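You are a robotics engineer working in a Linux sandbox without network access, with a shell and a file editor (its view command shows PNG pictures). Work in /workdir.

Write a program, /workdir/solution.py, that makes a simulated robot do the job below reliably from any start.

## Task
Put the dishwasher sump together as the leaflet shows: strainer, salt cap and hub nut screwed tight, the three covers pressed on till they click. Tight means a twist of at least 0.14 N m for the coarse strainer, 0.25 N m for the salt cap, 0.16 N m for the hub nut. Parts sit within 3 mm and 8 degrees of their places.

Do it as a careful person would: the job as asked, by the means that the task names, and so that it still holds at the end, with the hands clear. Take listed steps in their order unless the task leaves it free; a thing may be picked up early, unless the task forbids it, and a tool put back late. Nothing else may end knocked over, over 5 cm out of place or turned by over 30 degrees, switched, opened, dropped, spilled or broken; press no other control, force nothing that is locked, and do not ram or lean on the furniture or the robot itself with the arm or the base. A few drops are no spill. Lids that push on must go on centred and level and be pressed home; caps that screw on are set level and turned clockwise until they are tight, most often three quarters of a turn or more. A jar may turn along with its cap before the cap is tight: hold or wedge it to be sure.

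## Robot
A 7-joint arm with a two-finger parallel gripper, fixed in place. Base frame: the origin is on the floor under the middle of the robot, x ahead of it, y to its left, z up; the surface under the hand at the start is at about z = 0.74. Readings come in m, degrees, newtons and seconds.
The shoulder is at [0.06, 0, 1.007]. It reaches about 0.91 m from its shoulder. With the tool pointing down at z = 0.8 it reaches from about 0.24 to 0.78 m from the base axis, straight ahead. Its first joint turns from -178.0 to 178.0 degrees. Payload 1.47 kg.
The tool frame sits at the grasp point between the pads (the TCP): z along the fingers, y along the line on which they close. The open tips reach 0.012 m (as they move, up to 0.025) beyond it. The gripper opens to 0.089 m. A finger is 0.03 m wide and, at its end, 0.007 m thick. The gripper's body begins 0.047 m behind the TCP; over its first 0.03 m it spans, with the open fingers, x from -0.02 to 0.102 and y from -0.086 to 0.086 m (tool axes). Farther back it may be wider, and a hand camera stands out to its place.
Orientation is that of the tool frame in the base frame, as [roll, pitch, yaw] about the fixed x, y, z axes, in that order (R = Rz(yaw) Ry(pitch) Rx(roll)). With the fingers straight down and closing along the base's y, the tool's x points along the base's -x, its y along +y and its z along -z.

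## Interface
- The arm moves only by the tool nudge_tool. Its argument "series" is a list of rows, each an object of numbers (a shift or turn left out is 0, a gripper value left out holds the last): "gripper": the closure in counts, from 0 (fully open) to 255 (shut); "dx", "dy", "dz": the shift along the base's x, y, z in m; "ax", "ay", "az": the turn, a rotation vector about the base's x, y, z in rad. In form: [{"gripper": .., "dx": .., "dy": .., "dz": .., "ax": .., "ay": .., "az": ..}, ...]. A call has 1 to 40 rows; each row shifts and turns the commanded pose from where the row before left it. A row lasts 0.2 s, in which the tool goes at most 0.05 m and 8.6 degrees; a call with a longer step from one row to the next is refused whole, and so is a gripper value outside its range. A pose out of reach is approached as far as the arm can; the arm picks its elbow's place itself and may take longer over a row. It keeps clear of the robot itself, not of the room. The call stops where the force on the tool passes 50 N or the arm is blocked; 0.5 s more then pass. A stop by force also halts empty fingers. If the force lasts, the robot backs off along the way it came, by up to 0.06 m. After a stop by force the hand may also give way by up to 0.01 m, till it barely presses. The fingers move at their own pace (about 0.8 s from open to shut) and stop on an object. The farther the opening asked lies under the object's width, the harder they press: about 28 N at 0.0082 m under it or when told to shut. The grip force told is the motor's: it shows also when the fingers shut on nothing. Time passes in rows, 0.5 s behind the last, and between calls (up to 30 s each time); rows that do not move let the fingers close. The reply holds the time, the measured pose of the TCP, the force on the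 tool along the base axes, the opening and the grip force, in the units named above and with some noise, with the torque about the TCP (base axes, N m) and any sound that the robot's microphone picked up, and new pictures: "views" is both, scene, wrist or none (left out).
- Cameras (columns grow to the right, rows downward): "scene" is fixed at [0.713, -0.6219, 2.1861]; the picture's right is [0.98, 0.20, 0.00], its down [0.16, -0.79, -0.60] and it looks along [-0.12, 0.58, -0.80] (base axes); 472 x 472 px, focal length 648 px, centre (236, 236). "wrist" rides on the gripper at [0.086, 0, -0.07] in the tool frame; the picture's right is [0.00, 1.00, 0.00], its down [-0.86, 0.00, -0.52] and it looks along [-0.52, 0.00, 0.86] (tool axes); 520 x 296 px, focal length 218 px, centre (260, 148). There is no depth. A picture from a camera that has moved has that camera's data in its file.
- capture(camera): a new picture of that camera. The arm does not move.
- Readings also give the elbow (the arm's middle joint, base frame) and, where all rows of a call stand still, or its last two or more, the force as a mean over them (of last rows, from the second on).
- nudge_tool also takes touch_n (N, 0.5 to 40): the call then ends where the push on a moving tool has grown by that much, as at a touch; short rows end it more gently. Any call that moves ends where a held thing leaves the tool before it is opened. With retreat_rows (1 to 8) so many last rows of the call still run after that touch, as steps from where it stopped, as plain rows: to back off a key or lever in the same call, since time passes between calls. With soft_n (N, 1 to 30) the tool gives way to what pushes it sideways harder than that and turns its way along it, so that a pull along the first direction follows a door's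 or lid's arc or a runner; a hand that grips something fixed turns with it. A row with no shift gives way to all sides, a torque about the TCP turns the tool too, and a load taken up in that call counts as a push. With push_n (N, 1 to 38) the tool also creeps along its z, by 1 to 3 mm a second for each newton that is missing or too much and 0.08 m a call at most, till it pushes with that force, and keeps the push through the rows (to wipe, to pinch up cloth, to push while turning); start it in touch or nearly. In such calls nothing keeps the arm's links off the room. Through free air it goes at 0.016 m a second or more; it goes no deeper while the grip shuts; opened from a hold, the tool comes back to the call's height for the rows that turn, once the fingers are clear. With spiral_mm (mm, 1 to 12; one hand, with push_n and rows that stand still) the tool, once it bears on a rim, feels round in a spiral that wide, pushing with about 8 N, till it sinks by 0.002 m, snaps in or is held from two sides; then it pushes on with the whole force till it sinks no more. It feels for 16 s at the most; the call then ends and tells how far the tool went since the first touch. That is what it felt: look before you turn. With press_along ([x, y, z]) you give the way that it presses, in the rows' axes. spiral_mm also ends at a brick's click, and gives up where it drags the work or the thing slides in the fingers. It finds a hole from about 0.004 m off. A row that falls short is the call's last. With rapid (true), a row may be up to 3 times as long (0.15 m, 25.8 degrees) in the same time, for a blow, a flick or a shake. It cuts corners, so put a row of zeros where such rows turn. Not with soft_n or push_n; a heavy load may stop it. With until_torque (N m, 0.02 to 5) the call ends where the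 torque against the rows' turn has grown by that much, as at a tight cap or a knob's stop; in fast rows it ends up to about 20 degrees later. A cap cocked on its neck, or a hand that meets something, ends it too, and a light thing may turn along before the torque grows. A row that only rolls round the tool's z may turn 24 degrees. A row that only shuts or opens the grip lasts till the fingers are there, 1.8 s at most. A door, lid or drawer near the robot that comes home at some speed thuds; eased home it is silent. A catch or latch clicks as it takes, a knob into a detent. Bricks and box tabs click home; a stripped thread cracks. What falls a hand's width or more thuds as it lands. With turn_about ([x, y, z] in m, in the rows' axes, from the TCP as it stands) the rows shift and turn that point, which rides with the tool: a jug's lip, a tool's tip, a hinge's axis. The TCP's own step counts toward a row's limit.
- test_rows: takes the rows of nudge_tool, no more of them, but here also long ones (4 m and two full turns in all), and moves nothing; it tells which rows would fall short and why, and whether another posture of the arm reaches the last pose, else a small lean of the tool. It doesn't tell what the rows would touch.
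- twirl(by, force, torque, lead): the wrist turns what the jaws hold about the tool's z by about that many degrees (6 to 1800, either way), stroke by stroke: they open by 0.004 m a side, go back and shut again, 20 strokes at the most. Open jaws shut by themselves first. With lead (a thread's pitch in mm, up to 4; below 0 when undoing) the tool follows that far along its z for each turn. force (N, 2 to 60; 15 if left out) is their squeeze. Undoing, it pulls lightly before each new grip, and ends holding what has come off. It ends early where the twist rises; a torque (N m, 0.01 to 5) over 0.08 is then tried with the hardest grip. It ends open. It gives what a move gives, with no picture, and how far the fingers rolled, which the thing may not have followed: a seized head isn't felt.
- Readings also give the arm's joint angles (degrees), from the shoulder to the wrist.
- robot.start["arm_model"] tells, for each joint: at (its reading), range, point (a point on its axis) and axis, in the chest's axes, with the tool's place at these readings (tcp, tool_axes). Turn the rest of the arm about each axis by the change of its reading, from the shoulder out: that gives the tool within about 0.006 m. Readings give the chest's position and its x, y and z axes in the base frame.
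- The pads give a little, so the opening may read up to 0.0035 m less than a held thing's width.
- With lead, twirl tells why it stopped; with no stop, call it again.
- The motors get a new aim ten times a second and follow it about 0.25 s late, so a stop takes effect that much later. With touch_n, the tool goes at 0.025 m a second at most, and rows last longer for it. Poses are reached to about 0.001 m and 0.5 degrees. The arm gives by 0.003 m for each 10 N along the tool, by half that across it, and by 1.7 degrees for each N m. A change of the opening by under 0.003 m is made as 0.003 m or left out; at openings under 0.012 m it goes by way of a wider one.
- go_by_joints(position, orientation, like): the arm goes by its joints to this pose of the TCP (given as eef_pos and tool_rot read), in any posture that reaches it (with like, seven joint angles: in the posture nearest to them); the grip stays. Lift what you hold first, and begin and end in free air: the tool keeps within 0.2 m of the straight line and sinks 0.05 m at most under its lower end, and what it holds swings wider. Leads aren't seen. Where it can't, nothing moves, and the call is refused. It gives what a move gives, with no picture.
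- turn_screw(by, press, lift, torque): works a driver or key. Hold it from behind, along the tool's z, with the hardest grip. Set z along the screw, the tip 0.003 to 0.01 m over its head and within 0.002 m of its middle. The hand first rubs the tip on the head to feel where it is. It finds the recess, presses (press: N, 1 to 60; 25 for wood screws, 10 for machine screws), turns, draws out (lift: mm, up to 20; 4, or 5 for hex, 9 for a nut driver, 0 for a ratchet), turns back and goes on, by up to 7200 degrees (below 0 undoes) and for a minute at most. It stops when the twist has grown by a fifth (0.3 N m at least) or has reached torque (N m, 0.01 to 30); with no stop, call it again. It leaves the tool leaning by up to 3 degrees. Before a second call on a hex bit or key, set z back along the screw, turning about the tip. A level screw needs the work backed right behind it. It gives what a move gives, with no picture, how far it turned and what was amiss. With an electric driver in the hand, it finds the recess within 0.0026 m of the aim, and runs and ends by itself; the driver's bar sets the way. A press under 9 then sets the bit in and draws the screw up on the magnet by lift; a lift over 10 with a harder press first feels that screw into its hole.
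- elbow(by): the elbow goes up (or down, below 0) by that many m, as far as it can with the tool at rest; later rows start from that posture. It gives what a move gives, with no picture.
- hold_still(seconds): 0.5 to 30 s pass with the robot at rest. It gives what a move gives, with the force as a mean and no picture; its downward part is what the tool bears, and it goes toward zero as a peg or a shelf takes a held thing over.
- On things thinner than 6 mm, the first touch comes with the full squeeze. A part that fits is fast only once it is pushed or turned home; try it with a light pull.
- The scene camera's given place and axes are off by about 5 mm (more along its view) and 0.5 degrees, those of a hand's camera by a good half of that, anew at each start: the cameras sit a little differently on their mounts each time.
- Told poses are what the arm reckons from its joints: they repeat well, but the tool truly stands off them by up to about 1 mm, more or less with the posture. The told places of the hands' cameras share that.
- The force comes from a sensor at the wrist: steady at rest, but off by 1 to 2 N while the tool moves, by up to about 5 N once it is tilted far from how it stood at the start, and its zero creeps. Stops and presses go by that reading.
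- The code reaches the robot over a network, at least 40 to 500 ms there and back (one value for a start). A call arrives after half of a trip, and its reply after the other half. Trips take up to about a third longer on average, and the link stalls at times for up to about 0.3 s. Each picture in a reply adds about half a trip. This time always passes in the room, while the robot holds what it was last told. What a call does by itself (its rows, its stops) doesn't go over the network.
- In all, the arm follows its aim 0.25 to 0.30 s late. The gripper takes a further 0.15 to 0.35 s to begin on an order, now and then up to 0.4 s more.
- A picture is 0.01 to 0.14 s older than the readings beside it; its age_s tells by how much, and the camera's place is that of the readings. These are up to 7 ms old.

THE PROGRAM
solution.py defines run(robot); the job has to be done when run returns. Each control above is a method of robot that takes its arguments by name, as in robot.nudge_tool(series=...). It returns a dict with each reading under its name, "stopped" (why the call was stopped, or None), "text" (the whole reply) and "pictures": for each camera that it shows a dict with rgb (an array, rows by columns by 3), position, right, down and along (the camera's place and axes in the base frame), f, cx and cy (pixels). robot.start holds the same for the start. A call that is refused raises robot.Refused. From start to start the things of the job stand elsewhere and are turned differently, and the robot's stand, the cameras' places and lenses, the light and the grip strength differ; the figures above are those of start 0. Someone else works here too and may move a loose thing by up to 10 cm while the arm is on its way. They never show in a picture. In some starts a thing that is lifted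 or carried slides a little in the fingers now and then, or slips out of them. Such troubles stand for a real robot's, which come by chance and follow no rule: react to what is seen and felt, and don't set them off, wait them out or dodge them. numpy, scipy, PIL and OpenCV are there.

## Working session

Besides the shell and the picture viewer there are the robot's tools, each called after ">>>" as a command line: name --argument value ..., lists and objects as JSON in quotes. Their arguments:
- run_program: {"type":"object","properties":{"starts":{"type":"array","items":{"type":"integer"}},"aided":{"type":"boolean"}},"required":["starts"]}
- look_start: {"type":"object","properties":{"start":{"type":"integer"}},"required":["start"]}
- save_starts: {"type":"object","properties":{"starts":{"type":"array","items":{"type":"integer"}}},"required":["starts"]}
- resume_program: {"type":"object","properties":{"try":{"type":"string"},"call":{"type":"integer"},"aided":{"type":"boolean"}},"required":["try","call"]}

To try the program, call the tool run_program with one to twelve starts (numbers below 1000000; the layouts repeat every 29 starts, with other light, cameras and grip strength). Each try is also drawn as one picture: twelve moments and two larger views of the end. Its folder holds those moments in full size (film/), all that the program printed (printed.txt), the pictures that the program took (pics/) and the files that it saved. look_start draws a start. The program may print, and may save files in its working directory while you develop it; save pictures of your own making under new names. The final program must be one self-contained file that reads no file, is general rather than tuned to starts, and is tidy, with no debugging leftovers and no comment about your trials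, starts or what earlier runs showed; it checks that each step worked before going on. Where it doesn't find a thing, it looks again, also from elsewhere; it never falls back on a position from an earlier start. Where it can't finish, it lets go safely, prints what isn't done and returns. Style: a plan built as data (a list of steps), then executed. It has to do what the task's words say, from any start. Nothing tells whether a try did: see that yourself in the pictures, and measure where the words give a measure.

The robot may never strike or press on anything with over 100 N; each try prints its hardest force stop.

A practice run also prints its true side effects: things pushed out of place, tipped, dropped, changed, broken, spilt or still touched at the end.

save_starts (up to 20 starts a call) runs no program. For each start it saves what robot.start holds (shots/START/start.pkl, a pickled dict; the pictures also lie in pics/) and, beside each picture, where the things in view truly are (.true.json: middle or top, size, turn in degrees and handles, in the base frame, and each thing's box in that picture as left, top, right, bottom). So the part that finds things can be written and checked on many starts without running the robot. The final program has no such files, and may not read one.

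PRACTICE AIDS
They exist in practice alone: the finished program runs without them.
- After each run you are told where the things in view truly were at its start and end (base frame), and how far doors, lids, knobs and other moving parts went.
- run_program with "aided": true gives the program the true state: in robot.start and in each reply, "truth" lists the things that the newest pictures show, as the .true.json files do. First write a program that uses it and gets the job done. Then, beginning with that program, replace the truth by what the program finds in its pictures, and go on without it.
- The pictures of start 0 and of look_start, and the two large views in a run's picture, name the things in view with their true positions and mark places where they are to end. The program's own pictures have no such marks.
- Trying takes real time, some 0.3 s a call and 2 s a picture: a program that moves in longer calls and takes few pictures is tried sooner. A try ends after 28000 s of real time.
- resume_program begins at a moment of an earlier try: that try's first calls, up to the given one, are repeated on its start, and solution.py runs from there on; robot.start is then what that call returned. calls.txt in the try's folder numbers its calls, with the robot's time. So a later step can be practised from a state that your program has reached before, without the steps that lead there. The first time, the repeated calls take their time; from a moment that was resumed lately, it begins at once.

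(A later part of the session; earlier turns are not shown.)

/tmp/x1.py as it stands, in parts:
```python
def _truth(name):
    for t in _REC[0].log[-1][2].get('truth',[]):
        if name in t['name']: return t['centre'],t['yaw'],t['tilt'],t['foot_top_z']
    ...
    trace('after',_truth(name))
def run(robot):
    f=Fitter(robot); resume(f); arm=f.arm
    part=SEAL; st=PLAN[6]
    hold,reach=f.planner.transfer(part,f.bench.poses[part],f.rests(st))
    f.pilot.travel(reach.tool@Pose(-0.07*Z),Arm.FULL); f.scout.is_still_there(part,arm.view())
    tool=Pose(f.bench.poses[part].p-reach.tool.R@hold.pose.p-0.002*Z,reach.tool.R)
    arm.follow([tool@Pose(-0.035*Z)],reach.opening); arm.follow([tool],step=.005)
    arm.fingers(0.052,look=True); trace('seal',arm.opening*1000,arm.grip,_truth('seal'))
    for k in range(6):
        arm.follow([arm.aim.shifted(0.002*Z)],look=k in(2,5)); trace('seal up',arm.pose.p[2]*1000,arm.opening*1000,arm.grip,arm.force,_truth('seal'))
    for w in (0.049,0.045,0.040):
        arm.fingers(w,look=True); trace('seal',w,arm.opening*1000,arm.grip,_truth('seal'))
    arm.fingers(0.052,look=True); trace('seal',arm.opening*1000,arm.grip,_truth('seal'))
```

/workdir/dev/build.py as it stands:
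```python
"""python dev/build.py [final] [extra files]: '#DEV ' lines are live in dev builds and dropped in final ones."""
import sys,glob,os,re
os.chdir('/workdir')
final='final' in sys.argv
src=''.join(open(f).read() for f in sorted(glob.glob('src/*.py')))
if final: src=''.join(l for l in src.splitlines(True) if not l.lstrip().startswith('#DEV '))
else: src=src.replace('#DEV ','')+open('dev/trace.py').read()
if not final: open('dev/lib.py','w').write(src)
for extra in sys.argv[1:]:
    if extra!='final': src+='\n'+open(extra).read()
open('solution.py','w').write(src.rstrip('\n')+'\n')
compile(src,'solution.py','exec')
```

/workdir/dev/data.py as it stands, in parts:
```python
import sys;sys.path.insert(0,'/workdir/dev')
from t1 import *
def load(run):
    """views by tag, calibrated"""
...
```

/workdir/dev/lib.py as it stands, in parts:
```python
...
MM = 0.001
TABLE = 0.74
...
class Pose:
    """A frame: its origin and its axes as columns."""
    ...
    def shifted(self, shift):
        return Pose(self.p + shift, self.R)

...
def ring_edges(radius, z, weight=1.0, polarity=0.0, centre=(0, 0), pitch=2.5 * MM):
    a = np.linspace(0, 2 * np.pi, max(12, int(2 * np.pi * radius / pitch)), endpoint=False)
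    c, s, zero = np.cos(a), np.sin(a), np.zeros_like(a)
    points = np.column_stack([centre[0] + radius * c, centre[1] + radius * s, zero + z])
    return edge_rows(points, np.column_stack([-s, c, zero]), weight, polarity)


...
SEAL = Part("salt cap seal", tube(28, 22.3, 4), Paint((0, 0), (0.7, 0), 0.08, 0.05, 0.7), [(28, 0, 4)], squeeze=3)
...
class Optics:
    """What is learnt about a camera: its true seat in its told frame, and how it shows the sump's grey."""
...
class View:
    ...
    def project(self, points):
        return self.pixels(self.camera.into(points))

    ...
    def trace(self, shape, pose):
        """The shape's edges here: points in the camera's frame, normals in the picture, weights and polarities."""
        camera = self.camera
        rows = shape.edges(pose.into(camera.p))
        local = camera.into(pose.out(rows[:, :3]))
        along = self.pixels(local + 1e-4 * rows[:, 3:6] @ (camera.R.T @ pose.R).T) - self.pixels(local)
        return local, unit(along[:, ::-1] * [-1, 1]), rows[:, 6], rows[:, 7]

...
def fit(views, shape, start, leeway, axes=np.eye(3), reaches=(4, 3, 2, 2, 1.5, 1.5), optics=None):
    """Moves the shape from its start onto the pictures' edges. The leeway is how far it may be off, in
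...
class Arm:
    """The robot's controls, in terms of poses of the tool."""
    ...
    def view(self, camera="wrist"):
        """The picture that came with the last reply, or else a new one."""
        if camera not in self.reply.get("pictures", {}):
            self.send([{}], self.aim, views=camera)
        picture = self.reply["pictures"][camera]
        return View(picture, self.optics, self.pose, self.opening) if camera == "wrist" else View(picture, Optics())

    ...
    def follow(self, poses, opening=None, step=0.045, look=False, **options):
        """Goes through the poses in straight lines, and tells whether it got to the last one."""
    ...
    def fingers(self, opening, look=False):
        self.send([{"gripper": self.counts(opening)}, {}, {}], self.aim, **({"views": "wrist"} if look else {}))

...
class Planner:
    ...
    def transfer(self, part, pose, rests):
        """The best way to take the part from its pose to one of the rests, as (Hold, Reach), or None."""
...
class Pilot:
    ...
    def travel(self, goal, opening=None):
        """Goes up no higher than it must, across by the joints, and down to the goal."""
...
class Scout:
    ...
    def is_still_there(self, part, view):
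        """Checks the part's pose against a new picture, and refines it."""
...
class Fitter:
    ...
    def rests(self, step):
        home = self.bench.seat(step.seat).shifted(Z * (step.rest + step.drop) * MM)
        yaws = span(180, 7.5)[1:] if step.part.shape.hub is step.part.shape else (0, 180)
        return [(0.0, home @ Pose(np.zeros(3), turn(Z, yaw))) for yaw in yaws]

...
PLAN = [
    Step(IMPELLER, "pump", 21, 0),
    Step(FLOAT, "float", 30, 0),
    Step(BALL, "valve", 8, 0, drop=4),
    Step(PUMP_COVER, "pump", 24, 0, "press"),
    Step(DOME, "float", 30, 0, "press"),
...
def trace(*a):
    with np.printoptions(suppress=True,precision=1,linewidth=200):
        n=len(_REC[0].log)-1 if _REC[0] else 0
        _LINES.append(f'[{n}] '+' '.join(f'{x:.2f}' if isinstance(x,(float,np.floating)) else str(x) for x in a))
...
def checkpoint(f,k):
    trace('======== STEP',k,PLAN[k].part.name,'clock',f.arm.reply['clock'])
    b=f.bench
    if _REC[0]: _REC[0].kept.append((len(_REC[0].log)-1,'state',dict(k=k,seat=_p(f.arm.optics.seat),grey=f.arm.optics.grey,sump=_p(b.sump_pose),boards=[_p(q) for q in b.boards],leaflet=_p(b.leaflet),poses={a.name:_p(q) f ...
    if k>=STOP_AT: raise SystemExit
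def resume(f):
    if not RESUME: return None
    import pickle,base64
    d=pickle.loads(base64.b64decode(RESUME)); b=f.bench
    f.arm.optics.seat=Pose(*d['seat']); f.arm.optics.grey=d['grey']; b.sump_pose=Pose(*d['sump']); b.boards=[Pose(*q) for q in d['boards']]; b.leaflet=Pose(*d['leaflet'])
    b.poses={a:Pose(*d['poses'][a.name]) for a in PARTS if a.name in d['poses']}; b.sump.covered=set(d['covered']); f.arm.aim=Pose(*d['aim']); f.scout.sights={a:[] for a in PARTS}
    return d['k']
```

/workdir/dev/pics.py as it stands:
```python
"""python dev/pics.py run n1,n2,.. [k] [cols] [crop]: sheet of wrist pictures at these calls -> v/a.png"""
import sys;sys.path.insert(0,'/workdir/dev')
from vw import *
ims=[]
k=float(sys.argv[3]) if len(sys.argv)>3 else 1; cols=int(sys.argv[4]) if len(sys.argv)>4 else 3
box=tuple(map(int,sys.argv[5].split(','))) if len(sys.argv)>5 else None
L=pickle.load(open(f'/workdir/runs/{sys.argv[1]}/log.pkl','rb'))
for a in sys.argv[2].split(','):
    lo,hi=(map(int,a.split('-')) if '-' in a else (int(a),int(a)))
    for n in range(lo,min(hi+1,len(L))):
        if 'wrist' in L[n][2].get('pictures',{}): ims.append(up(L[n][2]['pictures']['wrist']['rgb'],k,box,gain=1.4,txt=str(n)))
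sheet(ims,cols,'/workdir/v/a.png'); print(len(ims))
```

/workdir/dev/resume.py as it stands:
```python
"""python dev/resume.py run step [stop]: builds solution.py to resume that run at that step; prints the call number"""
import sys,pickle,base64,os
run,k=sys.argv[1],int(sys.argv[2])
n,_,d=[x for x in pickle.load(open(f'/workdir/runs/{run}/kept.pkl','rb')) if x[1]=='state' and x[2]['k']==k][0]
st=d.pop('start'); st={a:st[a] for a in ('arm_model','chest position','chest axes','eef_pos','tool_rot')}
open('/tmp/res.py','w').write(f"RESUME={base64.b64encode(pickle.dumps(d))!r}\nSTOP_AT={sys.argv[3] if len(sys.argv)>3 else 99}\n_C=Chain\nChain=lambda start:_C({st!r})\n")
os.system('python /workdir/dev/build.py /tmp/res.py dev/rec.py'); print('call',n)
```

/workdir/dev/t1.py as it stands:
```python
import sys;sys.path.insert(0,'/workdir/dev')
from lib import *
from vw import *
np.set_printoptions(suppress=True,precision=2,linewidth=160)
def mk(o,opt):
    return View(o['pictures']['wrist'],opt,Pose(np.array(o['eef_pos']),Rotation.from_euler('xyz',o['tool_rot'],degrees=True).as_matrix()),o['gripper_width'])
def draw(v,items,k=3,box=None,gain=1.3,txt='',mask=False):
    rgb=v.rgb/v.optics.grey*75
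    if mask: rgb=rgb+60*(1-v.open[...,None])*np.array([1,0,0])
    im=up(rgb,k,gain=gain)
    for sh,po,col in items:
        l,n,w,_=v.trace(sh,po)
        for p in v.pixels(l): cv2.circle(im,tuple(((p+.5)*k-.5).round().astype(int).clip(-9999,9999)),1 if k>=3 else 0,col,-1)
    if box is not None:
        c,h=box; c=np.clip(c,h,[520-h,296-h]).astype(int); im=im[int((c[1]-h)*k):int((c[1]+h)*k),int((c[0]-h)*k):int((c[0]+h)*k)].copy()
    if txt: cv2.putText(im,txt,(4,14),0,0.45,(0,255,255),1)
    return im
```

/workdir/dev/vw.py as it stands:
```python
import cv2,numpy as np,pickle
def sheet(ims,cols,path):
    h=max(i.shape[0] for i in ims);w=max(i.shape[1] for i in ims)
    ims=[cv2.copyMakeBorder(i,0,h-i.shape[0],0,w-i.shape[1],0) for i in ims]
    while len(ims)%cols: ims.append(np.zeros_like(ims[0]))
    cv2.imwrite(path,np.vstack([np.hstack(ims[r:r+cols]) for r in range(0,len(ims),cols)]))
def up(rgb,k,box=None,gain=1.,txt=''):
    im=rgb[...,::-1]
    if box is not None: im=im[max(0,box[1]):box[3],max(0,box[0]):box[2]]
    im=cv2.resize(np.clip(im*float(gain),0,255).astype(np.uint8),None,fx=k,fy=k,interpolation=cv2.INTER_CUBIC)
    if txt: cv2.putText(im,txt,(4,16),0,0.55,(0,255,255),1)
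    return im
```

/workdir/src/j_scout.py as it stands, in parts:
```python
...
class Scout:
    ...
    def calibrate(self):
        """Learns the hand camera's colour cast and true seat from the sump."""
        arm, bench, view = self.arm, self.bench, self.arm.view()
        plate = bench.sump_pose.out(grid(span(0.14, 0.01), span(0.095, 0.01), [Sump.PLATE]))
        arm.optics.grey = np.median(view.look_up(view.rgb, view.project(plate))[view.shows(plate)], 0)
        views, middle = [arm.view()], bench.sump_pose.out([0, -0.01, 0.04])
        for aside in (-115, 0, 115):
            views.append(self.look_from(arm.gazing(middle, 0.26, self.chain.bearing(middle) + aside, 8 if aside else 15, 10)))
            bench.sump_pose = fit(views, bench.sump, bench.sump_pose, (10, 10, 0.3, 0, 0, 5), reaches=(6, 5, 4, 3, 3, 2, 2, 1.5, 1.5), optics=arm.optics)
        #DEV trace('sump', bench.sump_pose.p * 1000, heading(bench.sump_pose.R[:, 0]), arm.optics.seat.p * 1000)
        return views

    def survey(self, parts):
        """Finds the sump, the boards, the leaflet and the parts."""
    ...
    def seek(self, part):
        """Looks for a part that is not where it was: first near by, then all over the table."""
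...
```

View /workdir/v/a.png

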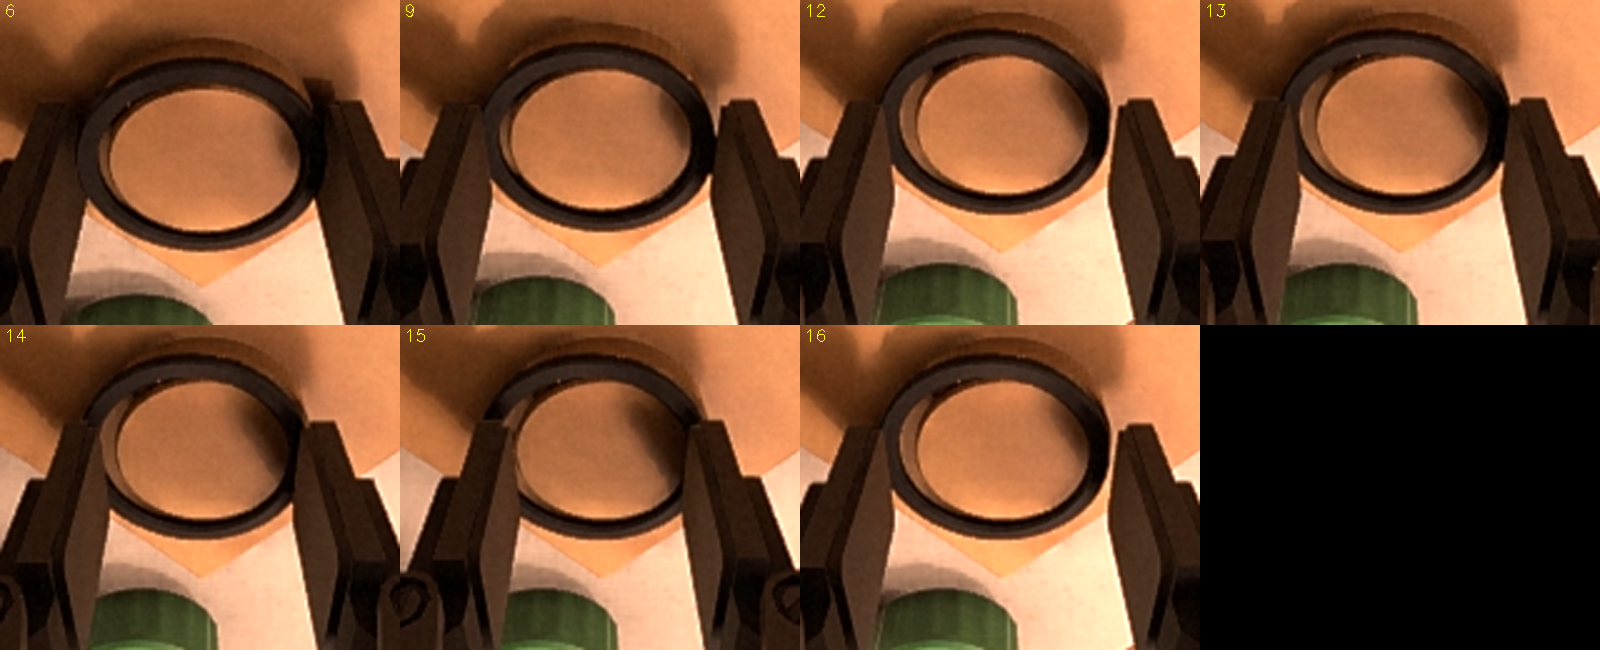

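```bash
cd /workdir && cat >> dev/data.py <<'E'
def from_run(run,state_run=None,k=0):
    """log, optics, state of a run made with rec.py"""
    L=[o for _,_,o in pickle.load(open(f'/workdir/runs/{run}/log.pkl','rb'))]
    K=pickle.load(open(f'/workdir/runs/{state_run or run}/kept.pkl','rb'))
    d=[x[2] for x in K if x[1]=='state' and x[2]['k']==k][0]
    return L,Optics(Pose(*d['seat']),d['grey']),d,K
E
cat > /tmp/a.py <<'E'
import sys;sys.path.insert(0,'/workdir/dev')
from data import *
L,opt,d,K=from_run('009_start2'); L2=[o for _,_,o in pickle.load(open('/workdir/runs/010_start2/log.pkl','rb'))]
class Ring:
    def __init__(s,r,z): s.r,s.z=r,z
    def edges(s,eye): return ring_edges(s.r*MM,s.z*MM,pitch=4*MM)
ims=[]
for o in (L2[6],L2[12],L[143+14],L[208]):
    v=mk(o,opt); c=Pose(np.array([.5963,-.0338,.752]))
    c=fit([v],Ring(21,12),c,(2,2,0,0,0,0))
    ims.append(draw(v,[(Ring(21,12),c,(255,0,0)),(Ring(25,0),c,(0,255,0)),(Ring(28,0),c,(0,0,255))],5,(v.project(c.p+.008*Z),70),gain=1.0))
sheet(ims,2,'/workdir/v/a.png')
E
python /tmp/a.py
```

```text
(no output)
```

View /workdir/v/a.png

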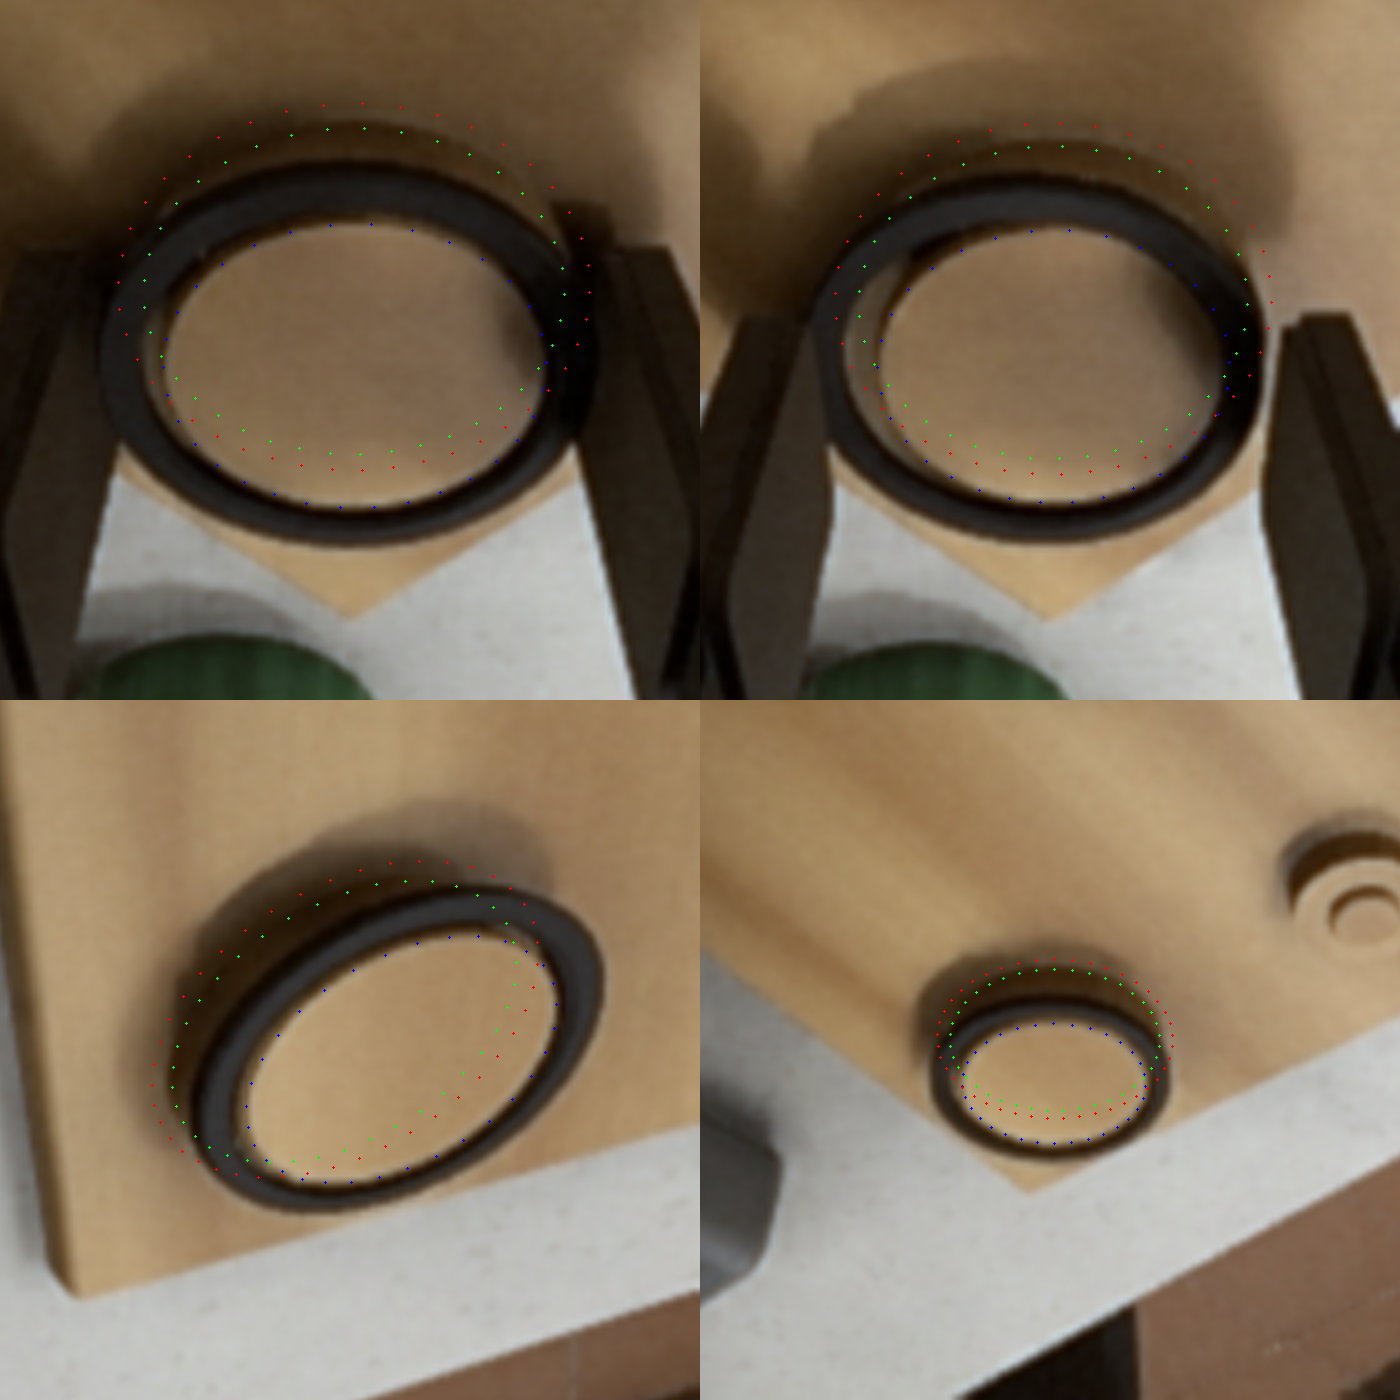

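```bash
cd /workdir && python - <<'E'
s=open('/tmp/x1.py').read()
s=s[:s.index('def run(robot)')]
open('/tmp/x0.py','w').write(s)
s+='''
def run(robot):
    f=Fitter(robot); resume(f); arm=f.arm
    part=SEAL; st=PLAN[6]
    hold,reach=f.planner.transfer(part,f.bench.poses[part],f.rests(st))
    f.pilot.travel(reach.tool@Pose(-0.07*Z),Arm.FULL); f.scout.is_still_there(part,arm.view())
    tool=Pose(f.bench.poses[part].p-reach.tool.R@hold.pose.p-0.004*Z,reach.tool.R)
    arm.follow([tool@Pose(-0.035*Z)],reach.opening); arm.follow([tool],step=.005,look=True)
    for w in (0.046,0.052):
        arm.fingers(w,look=True); trace('seal',arm.opening*1000,arm.grip,arm.force,_truth('seal'))
        for k in range(6):
            arm.follow([arm.aim.shifted(0.002*Z)],look=k in(1,5)); trace('seal up',arm.pose.p[2]*1000,arm.opening*1000,arm.grip,arm.force,_truth('seal'))
        arm.follow([tool],step=.002,touch_n=4); arm.fingers(0.07); arm.follow([tool],look=True)
'''
open('/tmp/x1.py','w').write(s)
E
python dev/build.py /tmp/res.py /tmp/x1.py dev/rec.py
```

```text
(no output)
```

>>> resume_program --try "009_start2" --call 118 --aided true

```text
start 2: the program ran to its end; ended at 338 s after 25 calls; force stops 0; side effects: none; picture: runs/011_start2/film.png
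truly, at the start (base frame, m): dishwasher sump middle [0.512, 0.215, 0.811], turned -45.0 degrees; pump impeller middle [0.115, 0.465, 0.752], turned 104.0 degrees; mesh filter middle [0.35, 0.344, 0.771], turned -51.0 degrees; flood float middle [0.47, 0.439, 0.751], turned 125.0 degrees; salt cap seal middle [0.596, -0.035, 0.763], turned -52.0 degrees; bearing ring middle [0.647, -0.1, 0.763], turned -52.0 degrees; spray arm middle [0.754, -0.154, 0.761], turned -149.0 degrees; thrust washer middle [0.722, -0.042, 0.762], turned -52.0 degrees; valve cap middle [0.219, 0.466, 0.766], turned -45.0 degrees; pump cover middle [0.272, 0.413, 0.767], turned -45.0 degrees; coarse strainer middle [0.352, 0.168, 0.768], turned 36.0 degrees; float dome middle [0.335, 0.527, 0.772], turned -60.0 degrees; salt cap middle [0.491, 0.001, 0.751], turned 6.0 degrees; hub nut middle [0.733, 0.075, 0.762], turned 76.0 degrees; sump parts board middle [0.275, 0.409, 0.748], turned -45.0 degrees; sump leaflet middle [0.72, 0.422, 0.873], turned -47.0 degrees
truly, at the end (base frame, m): dishwasher sump middle [0.512, 0.215, 0.811], turned -45.0 degrees; pump impeller middle [0.471, 0.174, 0.79], turned 46.0 degrees; mesh filter middle [0.35, 0.344, 0.771], turned -51.0 degrees; salt cap seal middle [0.596, -0.033, 0.763], turned -51.0 degrees; bearing ring middle [0.647, -0.1, 0.763], turned -52.0 degrees; spray arm middle [0.754, -0.153, 0.761], turned -149.0 degrees; thrust washer middle [0.722, -0.041, 0.762], turned -52.0 degrees; valve cap middle [0.484, 0.328, 0.792], turned -85.0 degrees; pump cover middle [0.224, 0.361, 0.767], turned -45.0 degrees; coarse strainer middle [0.352, 0.168, 0.768], turned 36.0 degrees; float dome middle [0.625, 0.187, 0.798], turned -86.0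 degrees; salt cap middle [0.491, 0.001, 0.751], turned 6.0 degrees; hub nut middle [0.733, 0.075, 0.762], turned 76.0 degrees; spray arm board middle [0.717, -0.035, 0.752], turned -52.0 degrees
```

```bash
cd /workdir && cut -c1-200 runs/011_start2/log.txt; python dev/pics.py 011_start2 5-26 2.5 4 180,130,340,260
```

```text
[0] travel [597.3 -33.  851.5] at 0.93
[3] close look salt cap seal 0.67 [-0.9 -1.   0.6] 0.00 0.00
[3] seen salt cap seal 0.67 [596.4 -34.  760.9] 0.00
[6] seal 56.10 25.70 [ 0.5 -0.3  0.4] ([0.596, -0.034, 0.764], -52.0, 1, [0.761, 0.767])
[7] seal up 780.00 56.10 23.50 [ 0.7 -0.4 -0.6] ([0.596, -0.034, 0.764], -52.0, 1, [0.761, 0.767])
[8] seal up 784.30 44.90 1.60 [ 0.4 -0.5  3. ] ([0.596, -0.034, 0.766], -51.0, 0, [0.764, 0.768])
[9]     nudge_tool {} -> [596.6 -34.5 784.2] F [1.54, -0.34, 2.46] Tz 0.01 w 44.90 0.40 ['stopped in row 3: the held thing left the tool; the commanded pose is now the measured one']
[9] seal up 784.20 44.90 0.40 [ 1.5 -0.3  2.5] ([0.595, -0.034, 0.766], -51.0, 0, [0.764, 0.768])
[10] seal up 786.50 45.20 1.40 [ 0.4 -0.3  0.5] ([0.595, -0.034, 0.766], -51.0, 0, [0.764, 0.768])
[11] seal up 789.10 44.90 0.40 [ 0.5 -0.3  0.8] ([0.595, -0.034, 0.766], -51.0, 0, [0.764, 0.768])
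[12] seal up 789.80 44.50 0.10 [ 0.3 -0.2  0.7] ([0.596, -0.034, 0.763], -51.0, 0, [0.761, 0.765])
[13]     nudge_tool {'touch_n': 4} -> [596.6 -34.2 788.3] F [0.2, -0.3, 0.8] Tz 0.00 w 44.50 0.10 ["stopped in row 4: the force on the tool changed by as much as was asked; the commanded pose now lies
[16] seal 56.10 8.50 [ 0.6 -0.3  0.6] ([0.596, -0.034, 0.763], -51.0, 0, [0.761, 0.765])
[17] seal up 780.10 56.10 7.40 [ 0.4 -0.2  0.3] ([0.595, -0.034, 0.764], -51.0, 0, [0.762, 0.766])
[18] seal up 782.00 55.80 8.00 [ 0.6 -0.1  0.1] ([0.595, -0.034, 0.763], -51.0, 0, [0.761, 0.766])
[19] seal up 784.20 55.80 7.70 [ 0.5 -0.2  0.5] ([0.596, -0.034, 0.763], -51.0, 1, [0.761, 0.766])
[20] seal up 786.70 52.70 2.60 [ 0.1 -0.7  1.6] ([0.596, -0.033, 0.764], -51.0, 3, [0.76, 0.768])
[21]     nudge_tool {} -> [596.9 -34.3 787.7] F [0.4, -0.15, 0.23] Tz 0.01 w 52.00 0.10 ['stopped in row 3: the held thing left the tool; the commanded pose is now the measured one']
[21] seal up 787.70 52.00 0.10 [ 0.4 -0.1  0.2] ([0.596, -0.033, 0.763], -51.0, 0, [0.761, 0.765])
[22] seal up 789.70 52.00 0.00 [ 0.4 -0.2  0.3] ([0.596, -0.033, 0.763], -51.0, 0, [0.761, 0.765])
[23]     nudge_tool {'touch_n': 4} -> [597.1 -34.2 787.1] F [0.3, -0.4, 1.0] Tz 0.01 w 52.00 0.20 ["stopped in row 4: the force on the tool changed by as much as was asked; the commanded pose now lies
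[25] wall 53.16 cpu 6.23 pics 11
9
```

View /workdir/v/a.png

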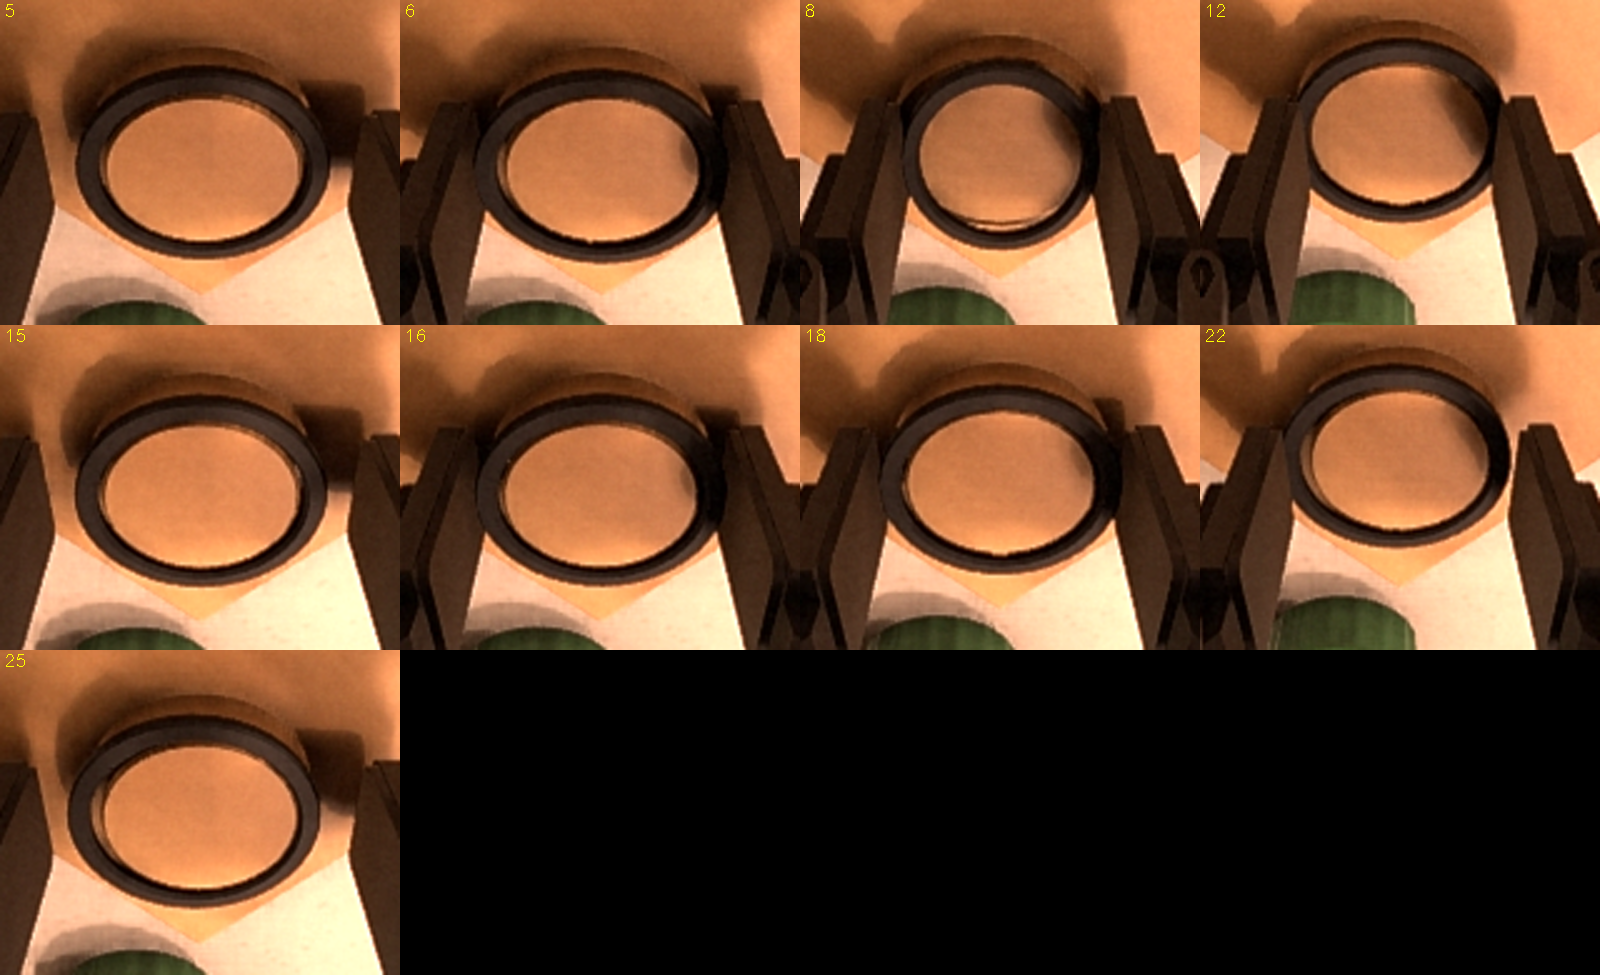

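```bash
cd /workdir && python - <<'E'
s=open('/workdir/src/j_scout.py').read()
s=s.replace('''            bench.sump_pose = fit(views, bench.sump, bench.sump_pose, (10, 10, 0.3, 0, 0, 5), reaches''','''            start = Pose(np.array([*bench.sump_pose.p[:2], TABLE]), bench.sump_pose.R)
            bench.sump_pose = fit(views, bench.sump, start, (10, 10, 0.3, 0, 0, 5), reaches''')
open('/workdir/src/j_scout.py','w').write(s)
s=open('/tmp/x0.py').read()
s+='''
def run(robot):
    f=Fitter(robot); arm=f.arm
    f.scout.STATIONS=f.scout.STATIONS[:4]+[(-0.3,-0.05)]
    f.scout.survey([SEAL]); checkpoint(f,0)
    part=SEAL; st=PLAN[6]
    for w,n,step in ((0.055,5,.002),(0.054,5,.002),(0.052,5,.002),(0.052,1,.02),(0.046,1,.02),(0.040,1,.02)):
        for _ in range(2):
            hold,reach=f.planner.transfer(part,f.bench.poses[part],f.rests(st))
            f.pilot.travel(reach.tool@Pose(-0.04*Z),Arm.FULL)
            if f.scout.is_still_there(part,arm.view()): break
            f.scout.seek(part)
        tool=Pose(f.bench.poses[part].p-reach.tool.R@hold.pose.p-0.004*Z,reach.tool.R)
        arm.follow([tool@Pose(-0.025*Z)],reach.opening); arm.follow([tool],step=.005)
        arm.fingers(w,look=True); trace('seal',w*1000,arm.pose.p[2]*1000,arm.opening*1000,arm.grip,arm.force,_truth('seal'))
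        for k in range(n):
            arm.follow([arm.aim.shifted(step*Z)],look=k==n-1); trace('seal up',arm.pose.p[2]*1000,arm.opening*1000,arm.grip,arm.force,_truth('seal'))
        arm.follow([tool],step=.002,touch_n=3); arm.fingers(0.07); arm.follow([tool.shifted(.04*Z)])
'''
open('/tmp/x1.py','w').write(s)
E
python dev/build.py /tmp/x1.py dev/rec.py
```

```text
(no output)
```

>>> run_program --starts '[26,14]' --aided true

```text
start 26: the program ran to its end; ended at 176 s after 90 calls; force stops 0; side effects: none; picture: runs/012_start26/film.png
truly, at the start (base frame, m): dishwasher sump middle [0.5, 0.283, 0.811], turned -42.0 degrees; valve ball middle [0.071, 0.447, 0.75], turned 92.0 degrees; pump impeller middle [0.144, 0.565, 0.752], turned 161.0 degrees; mesh filter middle [0.197, 0.323, 0.759], turned 128.0 degrees; flood float middle [0.189, 0.607, 0.751], turned 38.0 degrees; salt cap seal middle [0.606, 0.068, 0.763], turned -52.0 degrees; bearing ring middle [0.657, 0.002, 0.763], turned -52.0 degrees; spray arm middle [0.765, -0.024, 0.761], turned 46.0 degrees; thrust washer middle [0.732, 0.06, 0.762], turned -52.0 degrees; valve cap middle [0.219, 0.537, 0.766], turned -45.0 degrees; pump cover middle [0.272, 0.484, 0.767], turned -45.0 degrees; coarse strainer middle [0.435, 0.508, 0.78], turned -78.0 degrees; float dome middle [0.362, 0.56, 0.772], turned -83.0 degrees; salt cap middle [0.371, 0.176, 0.751], turned -43.0 degrees; hub nut middle [0.52, -0.006, 0.75], turned 167.0 degrees; sump parts board middle [0.275, 0.48, 0.748], turned -45.0 degrees
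truly, at the end (base frame, m): dishwasher sump middle [0.5, 0.283, 0.811], turned -42.0 degrees; mesh filter middle [0.197, 0.323, 0.759], turned 128.0 degrees; salt cap seal middle [0.609, 0.066, 0.764], turned -50.0 degrees; bearing ring middle [0.656, 0.0, 0.763], turned -51.0 degrees; spray arm middle [0.763, -0.024, 0.761], turned 47.0 degrees; thrust washer middle [0.731, 0.059, 0.762], turned -52.0 degrees; coarse strainer middle [0.435, 0.508, 0.78], turned -78.0 degrees; float dome middle [0.362, 0.56, 0.772], turned -83.0 degrees; salt cap middle [0.371, 0.176, 0.751], turned -43.0 degrees; hub nut middle [0.52, -0.006, 0.75], turned 167.0 degrees; spray arm board middle [0.725, 0.065, 0.752], turned -52.0 degrees; sump leaflet middle [0.744, 0.487, 0.873], turned -37.0 degrees

start 14: the program ran to its end; ended at 172 s after 90 calls; force stops 0; side effects: none; picture: runs/012_start14/film.png
truly, at the start (base frame, m): dishwasher sump middle [0.512, 0.356, 0.811], turned -45.0 degrees; valve ball middle [0.022, 0.653, 0.75], turned 128.0 degrees; pump impeller middle [0.206, 0.405, 0.752], turned 72.0 degrees; mesh filter middle [0.286, 0.355, 0.759], turned 96.0 degrees; flood float middle [0.15, 0.506, 0.763], turned -67.0 degrees; salt cap seal middle [0.613, 0.13, 0.763], turned -47.0 degrees; bearing ring middle [0.669, 0.069, 0.763], turned -47.0 degrees; spray arm middle [0.84, 0.023, 0.755], turned 59.0 degrees; thrust washer middle [0.739, 0.134, 0.762], turned -47.0 degrees; valve cap middle [0.227, 0.623, 0.766], turned -45.0 degrees; pump cover middle [0.28, 0.57, 0.767], turned -45.0 degrees; coarse strainer middle [0.43, 0.56, 0.78], turned 37.0 degrees; float dome middle [0.347, 0.644, 0.772], turned -96.0 degrees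; salt cap middle [0.431, 0.215, 0.751], turned 126.0 degrees; hub nut middle [0.803, 0.214, 0.762], turned 124.0 degrees; sump parts board middle [0.283, 0.566, 0.748], turned -45.0 degrees
truly, at the end (base frame, m): dishwasher sump middle [0.512, 0.356, 0.811], turned -45.0 degrees; valve ball middle [0.022, 0.653, 0.75], turned 128.0 degrees; pump impeller middle [0.206, 0.405, 0.752], turned 72.0 degrees; mesh filter middle [0.286, 0.355, 0.759], turned 96.0 degrees; flood float middle [0.15, 0.506, 0.763], turned -67.0 degrees; salt cap seal middle [0.617, 0.13, 0.763], turned -48.0 degrees; bearing ring middle [0.667, 0.068, 0.763], turned -47.0 degrees; spray arm middle [0.845, 0.021, 0.749], turned 55.0 degrees; thrust washer middle [0.735, 0.133, 0.762], turned -47.0 degrees; valve cap middle [0.227, 0.623, 0.766], turned -45.0 degrees; pump cover middle [0.28, 0.57, 0.767], turned -45.0 degrees; float dome middle [0.347, 0.644, 0.772], turned -96.0 degrees; salt cap middle [0.431, 0.215, 0.751], turned 126.0 degrees; hub nut middle [0.799, 0.211, 0.762], turned 125.0 degrees; spray arm board middle [0.731, 0.138, 0.752], turned -47.0 degrees; sump leaflet middle [0.731, 0.566, 0.873], turned -39.0 degrees
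```

```bash
cd /workdir && for s in 26 14; do grep -v "travel\|seen\|nudge_tool {'t" runs/012_start$s/log.txt | cut -c1-150 ; done
```

```text
[9] sump [500.1 282.2 740.1] -42.26 [ 1.  -2.6  1.2]
[19] ======== STEP 0 pump impeller clock 43.40
[21] close look salt cap seal 0.64 [-0.6  0.2  0.2] 0.00 0.00
[24] seal 55.00 777.30 55.60 0.00 [ 0.2 -0.1  0. ] ([0.606, 0.067, 0.763], -52.0, 0, [0.761, 0.765])
[25] seal up 779.30 55.60 0.10 [ 0.3 -0.1 -0.2] ([0.606, 0.067, 0.763], -52.0, 0, [0.761, 0.765])
[26] seal up 781.30 55.60 0.00 [ 0.1 -0.1 -0.2] ([0.607, 0.066, 0.763], -52.0, 0, [0.761, 0.765])
[27] seal up 783.30 55.60 0.10 [ 0.   0.1 -0.4] ([0.607, 0.066, 0.763], -52.0, 0, [0.761, 0.765])
[28] seal up 785.40 55.60 0.00 [ 0.1  0.  -0.2] ([0.607, 0.066, 0.763], -52.0, 0, [0.761, 0.765])
[29] seal up 787.50 55.60 0.00 [ 0.  -0.  -0.2] ([0.607, 0.066, 0.763], -52.0, 0, [0.761, 0.765])
[35] close look salt cap seal 0.70 [ 0.6 -0.8  0.3] 0.00 0.00
[38] seal 54.00 777.80 55.30 3.70 [-0.3  0.3  0. ] ([0.606, 0.066, 0.764], -52.0, 1, [0.761, 0.767])
[39] seal up 779.80 55.30 3.10 [-0.1  0.2 -0.5] ([0.607, 0.066, 0.764], -52.0, 1, [0.761, 0.767])
[40] seal up 781.80 55.30 2.50 [-0.1  0.  -0.3] ([0.606, 0.066, 0.764], -51.0, 2, [0.761, 0.767])
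[41] seal up 784.10 55.30 4.00 [-0.2  0.4 -0.3] ([0.606, 0.066, 0.765], -51.0, 2, [0.761, 0.768])
[42] seal up 785.80 54.70 2.90 [-0.4  0.3 -0.3] ([0.606, 0.066, 0.764], -51.0, 2, [0.761, 0.767])
[43] seal up 787.90 53.60 0.10 [-0.4  0.3 -0.1] ([0.606, 0.066, 0.763], -51.0, 0, [0.761, 0.765])
[49] close look salt cap seal 0.69 [-0.3 -0.4  0.3] 0.00 0.00
[52] seal 52.00 777.80 55.30 8.10 [-0.2  0.4  0.1] ([0.606, 0.066, 0.764], -51.0, 2, [0.761, 0.768])
[53]     nudge_tool {} -> [606.9  65.6 779.6] F [-0.41, 0.61, -0.22] Tz -0.02 w 54.40 6.20 ['stopped in row 3: the held thing left the tool; the comma
[53] seal up 779.60 54.40 6.20 [-0.4  0.6 -0.2] ([0.606, 0.065, 0.764], -51.0, 1, [0.761, 0.767])
[54] seal up 782.00 54.40 6.20 [-0.2  0.2 -0.3] ([0.607, 0.065, 0.764], -51.0, 1, [0.761, 0.766])
[55] seal up 783.70 54.70 8.10 [-0.3  0.2 -0.4] ([0.607, 0.065, 0.764], -50.0, 1, [0.761, 0.767])
[56] seal up 786.40 53.60 4.30 [-0.7  0.7  1.1] ([0.607, 0.065, 0.764], -50.0, 2, [0.761, 0.767])
[57]     nudge_tool {} -> [606.9  65.3 787.9] F [-0.24, 0.31, 0.48] Tz -0.01 w 51.70 0.40 ['stopped in row 3: the held thing left the tool; the comman
[57] seal up 787.90 51.70 0.40 [-0.2  0.3  0.5] ([0.607, 0.064, 0.764], -50.0, 2, [0.761, 0.767])
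[63] close look salt cap seal 0.70 [ 0.1 -2.1  0.5] 0.00 0.00
[66] seal 52.00 777.80 54.70 8.10 [-0.3  0.2  0.2] ([0.606, 0.066, 0.764], -49.0, 2, [0.76, 0.768])
[67]     nudge_tool {} -> [606.3  66.  798. ] F [-0.55, -0.13, 0.44] Tz -0.02 w 51.20 0.10 ['stopped in row 3: the held thing left the tool; the comma
[67] seal up 798.00 51.20 0.10 [-0.6 -0.1  0.4] ([0.605, 0.066, 0.763], -50.0, 0, [0.761, 0.765])
[73] close look salt cap seal 0.69 [-0.2 -1.1  0.2] 0.00 0.00
[76] seal 46.00 778.00 54.70 28.00 [-0.2 -0.2  0.1] ([0.605, 0.065, 0.764], -50.0, 1, [0.761, 0.767])
[77]     nudge_tool {} -> [606.9  65.9 798.3] F [-0.57, -0.24, -1.11] Tz -0.01 w 44.00 0.00 ['stopped in row 3: the held thing left the tool; the comm
[77] seal up 798.30 44.00 0.00 [-0.6 -0.2 -1.1] ([0.607, 0.066, 0.765], -50.0, 4, [0.76, 0.769])
[83] close look salt cap seal 0.69 [ 0.1 -0.4  0. ] 0.00 0.00
[86] seal 40.00 777.90 54.70 27.90 [-0.1  0.3 -0.1] ([0.606, 0.066, 0.764], -50.0, 0, [0.762, 0.766])
[87] seal up 797.90 52.40 27.80 [-0.5 -0.2 -4. ] ([0.606, 0.065, 0.782], -50.0, 4, [0.777, 0.787])
[90] wall 137.67 cpu 32.72 pics 28
[9] sump [510.7 355.7 740.1] -45.00 [-2.5 -1.3 -2.2]
[19] ======== STEP 0 pump impeller clock 40.50
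[21] close look salt cap seal 0.59 [-0.5  0.   0.1] 0.00 0.00
[24] seal 55.00 777.90 55.40 1.30 [0.1 0.5 0.1] ([0.613, 0.13, 0.763], -47.0, 0, [0.761, 0.765])
[25] seal up 780.00 55.40 1.70 [-0.  -0.1  0. ] ([0.613, 0.13, 0.763], -47.0, 0, [0.761, 0.765])
[26] seal up 781.80 55.40 1.70 [-0.1 -0.2 -0.2] ([0.613, 0.13, 0.764], -47.0, 0, [0.761, 0.766])
[27] seal up 784.00 55.40 1.50 [-0.4 -0.1  0.3] ([0.613, 0.13, 0.763], -47.0, 0, [0.761, 0.765])
[28] seal up 785.00 54.70 0.10 [-0.1 -0.4 -0.5] ([0.613, 0.13, 0.763], -47.0, 0, [0.761, 0.765])
[29] seal up 787.40 54.70 0.10 [-0.1  0.1  0.1] ([0.613, 0.13, 0.763], -47.0, 0, [0.761, 0.765])
[35] close look salt cap seal 0.67 [-0.8 -0.5  0.2] 0.00 0.00
[38] seal 54.00 777.80 55.40 3.00 [-0.2 -0.3  0.3] ([0.613, 0.13, 0.764], -46.0, 0, [0.762, 0.766])
[39]     nudge_tool {} -> [612.1 129.7 779.9] F [-0.08, -0.1, 0.09] Tz 0.00 w 55.10 2.90 ['stopped in row 3: the held thing left the tool; the command
[39] seal up 779.90 55.10 2.90 [-0.1 -0.1  0.1] ([0.613, 0.13, 0.764], -46.0, 1, [0.762, 0.766])
[40] seal up 782.10 55.40 4.30 [-0.1 -0.1 -0.1] ([0.613, 0.13, 0.764], -46.0, 1, [0.761, 0.766])
[41]     nudge_tool {} -> [612.1 129.8 784. ] F [-0.58, -0.37, -0.28] Tz 0.00 w 55.10 3.90 ['stopped in row 3: the held thing left the tool; the comma
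[41] seal up 784.00 55.10 3.90 [-0.6 -0.4 -0.3] ([0.613, 0.13, 0.764], -46.0, 1, [0.762, 0.767])
[42]     nudge_tool {} -> [612.  129.8 786.2] F [0.09, 0.2, 0.0] Tz 0.00 w 53.60 0.00 ['stopped in row 3: the held thing left the tool; the commanded 
[42] seal up 786.20 53.60 0.00 [0.1 0.2 0. ] ([0.613, 0.13, 0.763], -46.0, 0, [0.761, 0.765])
[43] seal up 788.30 53.60 0.00 [-0.3 -0.1 -0.3] ([0.613, 0.13, 0.763], -46.0, 0, [0.761, 0.765])
[49] close look salt cap seal 0.66 [ 0.1 -0.   0.1] 0.00 0.00
[52] seal 52.00 777.70 55.10 8.10 [-0.2 -0.1 -0.2] ([0.613, 0.13, 0.763], -46.0, 0, [0.761, 0.765])
[53] seal up 779.70 55.10 8.00 [-0.2 -0.1  0.1] ([0.613, 0.13, 0.763], -46.0, 0, [0.761, 0.765])
[54]     nudge_tool {} -> [611.7 129.7 781.9] F [-0.17, -0.29, -0.12] Tz 0.00 w 54.70 6.50 ['stopped in row 3: the held thing left the tool; the comma
[54] seal up 781.90 54.70 6.50 [-0.2 -0.3 -0.1] ([0.613, 0.13, 0.764], -45.0, 0, [0.761, 0.766])
[55] seal up 783.90 55.10 7.50 [-0.3 -0.5 -0.2] ([0.613, 0.13, 0.763], -45.0, 0, [0.761, 0.766])
[56] seal up 785.50 54.70 7.10 [-0.4 -0.3 -0.4] ([0.613, 0.13, 0.764], -45.0, 0, [0.762, 0.766])
[57]     nudge_tool {} -> [611.6 129.5 787.7] F [-0.4, -0.36, 0.04] Tz 0.00 w 51.80 0.10 ['stopped in row 3: the held thing left the tool; the command
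[57] seal up 787.70 51.80 0.10 [-0.4 -0.4  0. ] ([0.613, 0.13, 0.763], -45.0, 0, [0.761, 0.765])
[63] close look salt cap seal 0.66 [-0.6 -0.2  0.4] 0.00 0.00
[66] seal 52.00 777.40 55.10 7.70 [ 0.1 -0.1  0.1] ([0.613, 0.13, 0.764], -45.0, 1, [0.761, 0.767])
[67]     nudge_tool {} -> [611.  129.4 797.4] F [-0.43, -0.24, 0.48] Tz 0.00 w 51.80 0.00 ['stopped in row 3: the held thing left the tool; the comman
[67] seal up 797.40 51.80 0.00 [-0.4 -0.2  0.5] ([0.613, 0.129, 0.766], -44.0, 6, [0.76, 0.772])
[73] close look salt cap seal 0.65 [0.4 0.6 0.3] 0.00 0.00
[76] seal 46.00 777.60 55.10 22.70 [ 0.  -0.2 -0.3] ([0.613, 0.13, 0.764], -44.0, 1, [0.761, 0.767])
[77]     nudge_tool {} -> [611.3 129.6 797.8] F [-0.35, -0.38, -0.82] Tz 0.00 w 46.10 0.00 ['stopped in row 3: the held thing left the tool; the comma
[77] seal up 797.80 46.10 0.00 [-0.3 -0.4 -0.8] ([0.614, 0.129, 0.765], -43.0, 5, [0.76, 0.769])
[83] close look salt cap seal 0.60 [ 2.2 -0.8  0.4] 0.00 0.00
[86] seal 40.00 778.50 55.40 27.30 [-1.3  1.4  1.6] ([0.616, 0.131, 0.765], -49.0, 10, [0.756, 0.774])
[87]     nudge_tool {} -> [611.4 128.9 797.5] F [-0.36, 0.17, -0.28] Tz 0.00 w 40.00 0.10 ['stopped in row 3: the held thing left the tool; the comman
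[87] seal up 797.50 40.00 0.10 [-0.4  0.2 -0.3] ([0.617, 0.13, 0.764], -47.0, 9, [0.756, 0.773])
[90] wall 135.97 cpu 32.24 pics 28
```

```bash
cd /workdir
python - <<'E'
s=open('/tmp/x0.py').read()
s+='''
def run(robot):
    f=Fitter(robot); arm=f.arm; resume(f)
    part=SEAL; st=PLAN[6]
    for w,dz,n,step in ((0.030,.0022,8,.002),(0.0,.0022,4,.004),(0.040,.0022,4,.004)):
        for _ in range(2):
            hold,reach=f.planner.transfer(part,f.bench.poses[part],f.rests(st))
            f.pilot.travel(reach.tool@Pose(-0.04*Z),Arm.FULL)
            if f.scout.is_still_there(part,arm.view()): break
            f.scout.seek(part)
        tool=Pose(f.bench.poses[part].p-reach.tool.R@hold.pose.p+dz*Z,reach.tool.R)
        arm.follow([tool@Pose(-0.025*Z)],reach.opening); arm.follow([tool],step=.005)
        arm.fingers(w,look=True); trace('seal',w*1000,arm.pose.p[2]*1000,arm.opening*1000,arm.grip,arm.force,_truth('seal'))
        for k in range(n):
            arm.follow([arm.aim.shifted(step*Z)],look=k in(1,n-1)); trace('seal up',arm.pose.p[2]*1000,arm.opening*1000,arm.grip,arm.force,_truth('seal'))
        arm.follow([tool.shifted(.005*Z)],step=.002,touch_n=3); arm.fingers(0.07,look=True); arm.follow([tool.shifted(.04*Z)])
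'''
open('/tmp/x1.py','w').write(s)
E
python dev/resume.py 012_start26 0; python dev/build.py /tmp/res.py /tmp/x1.py dev/rec.py
```

```text
call 19
```

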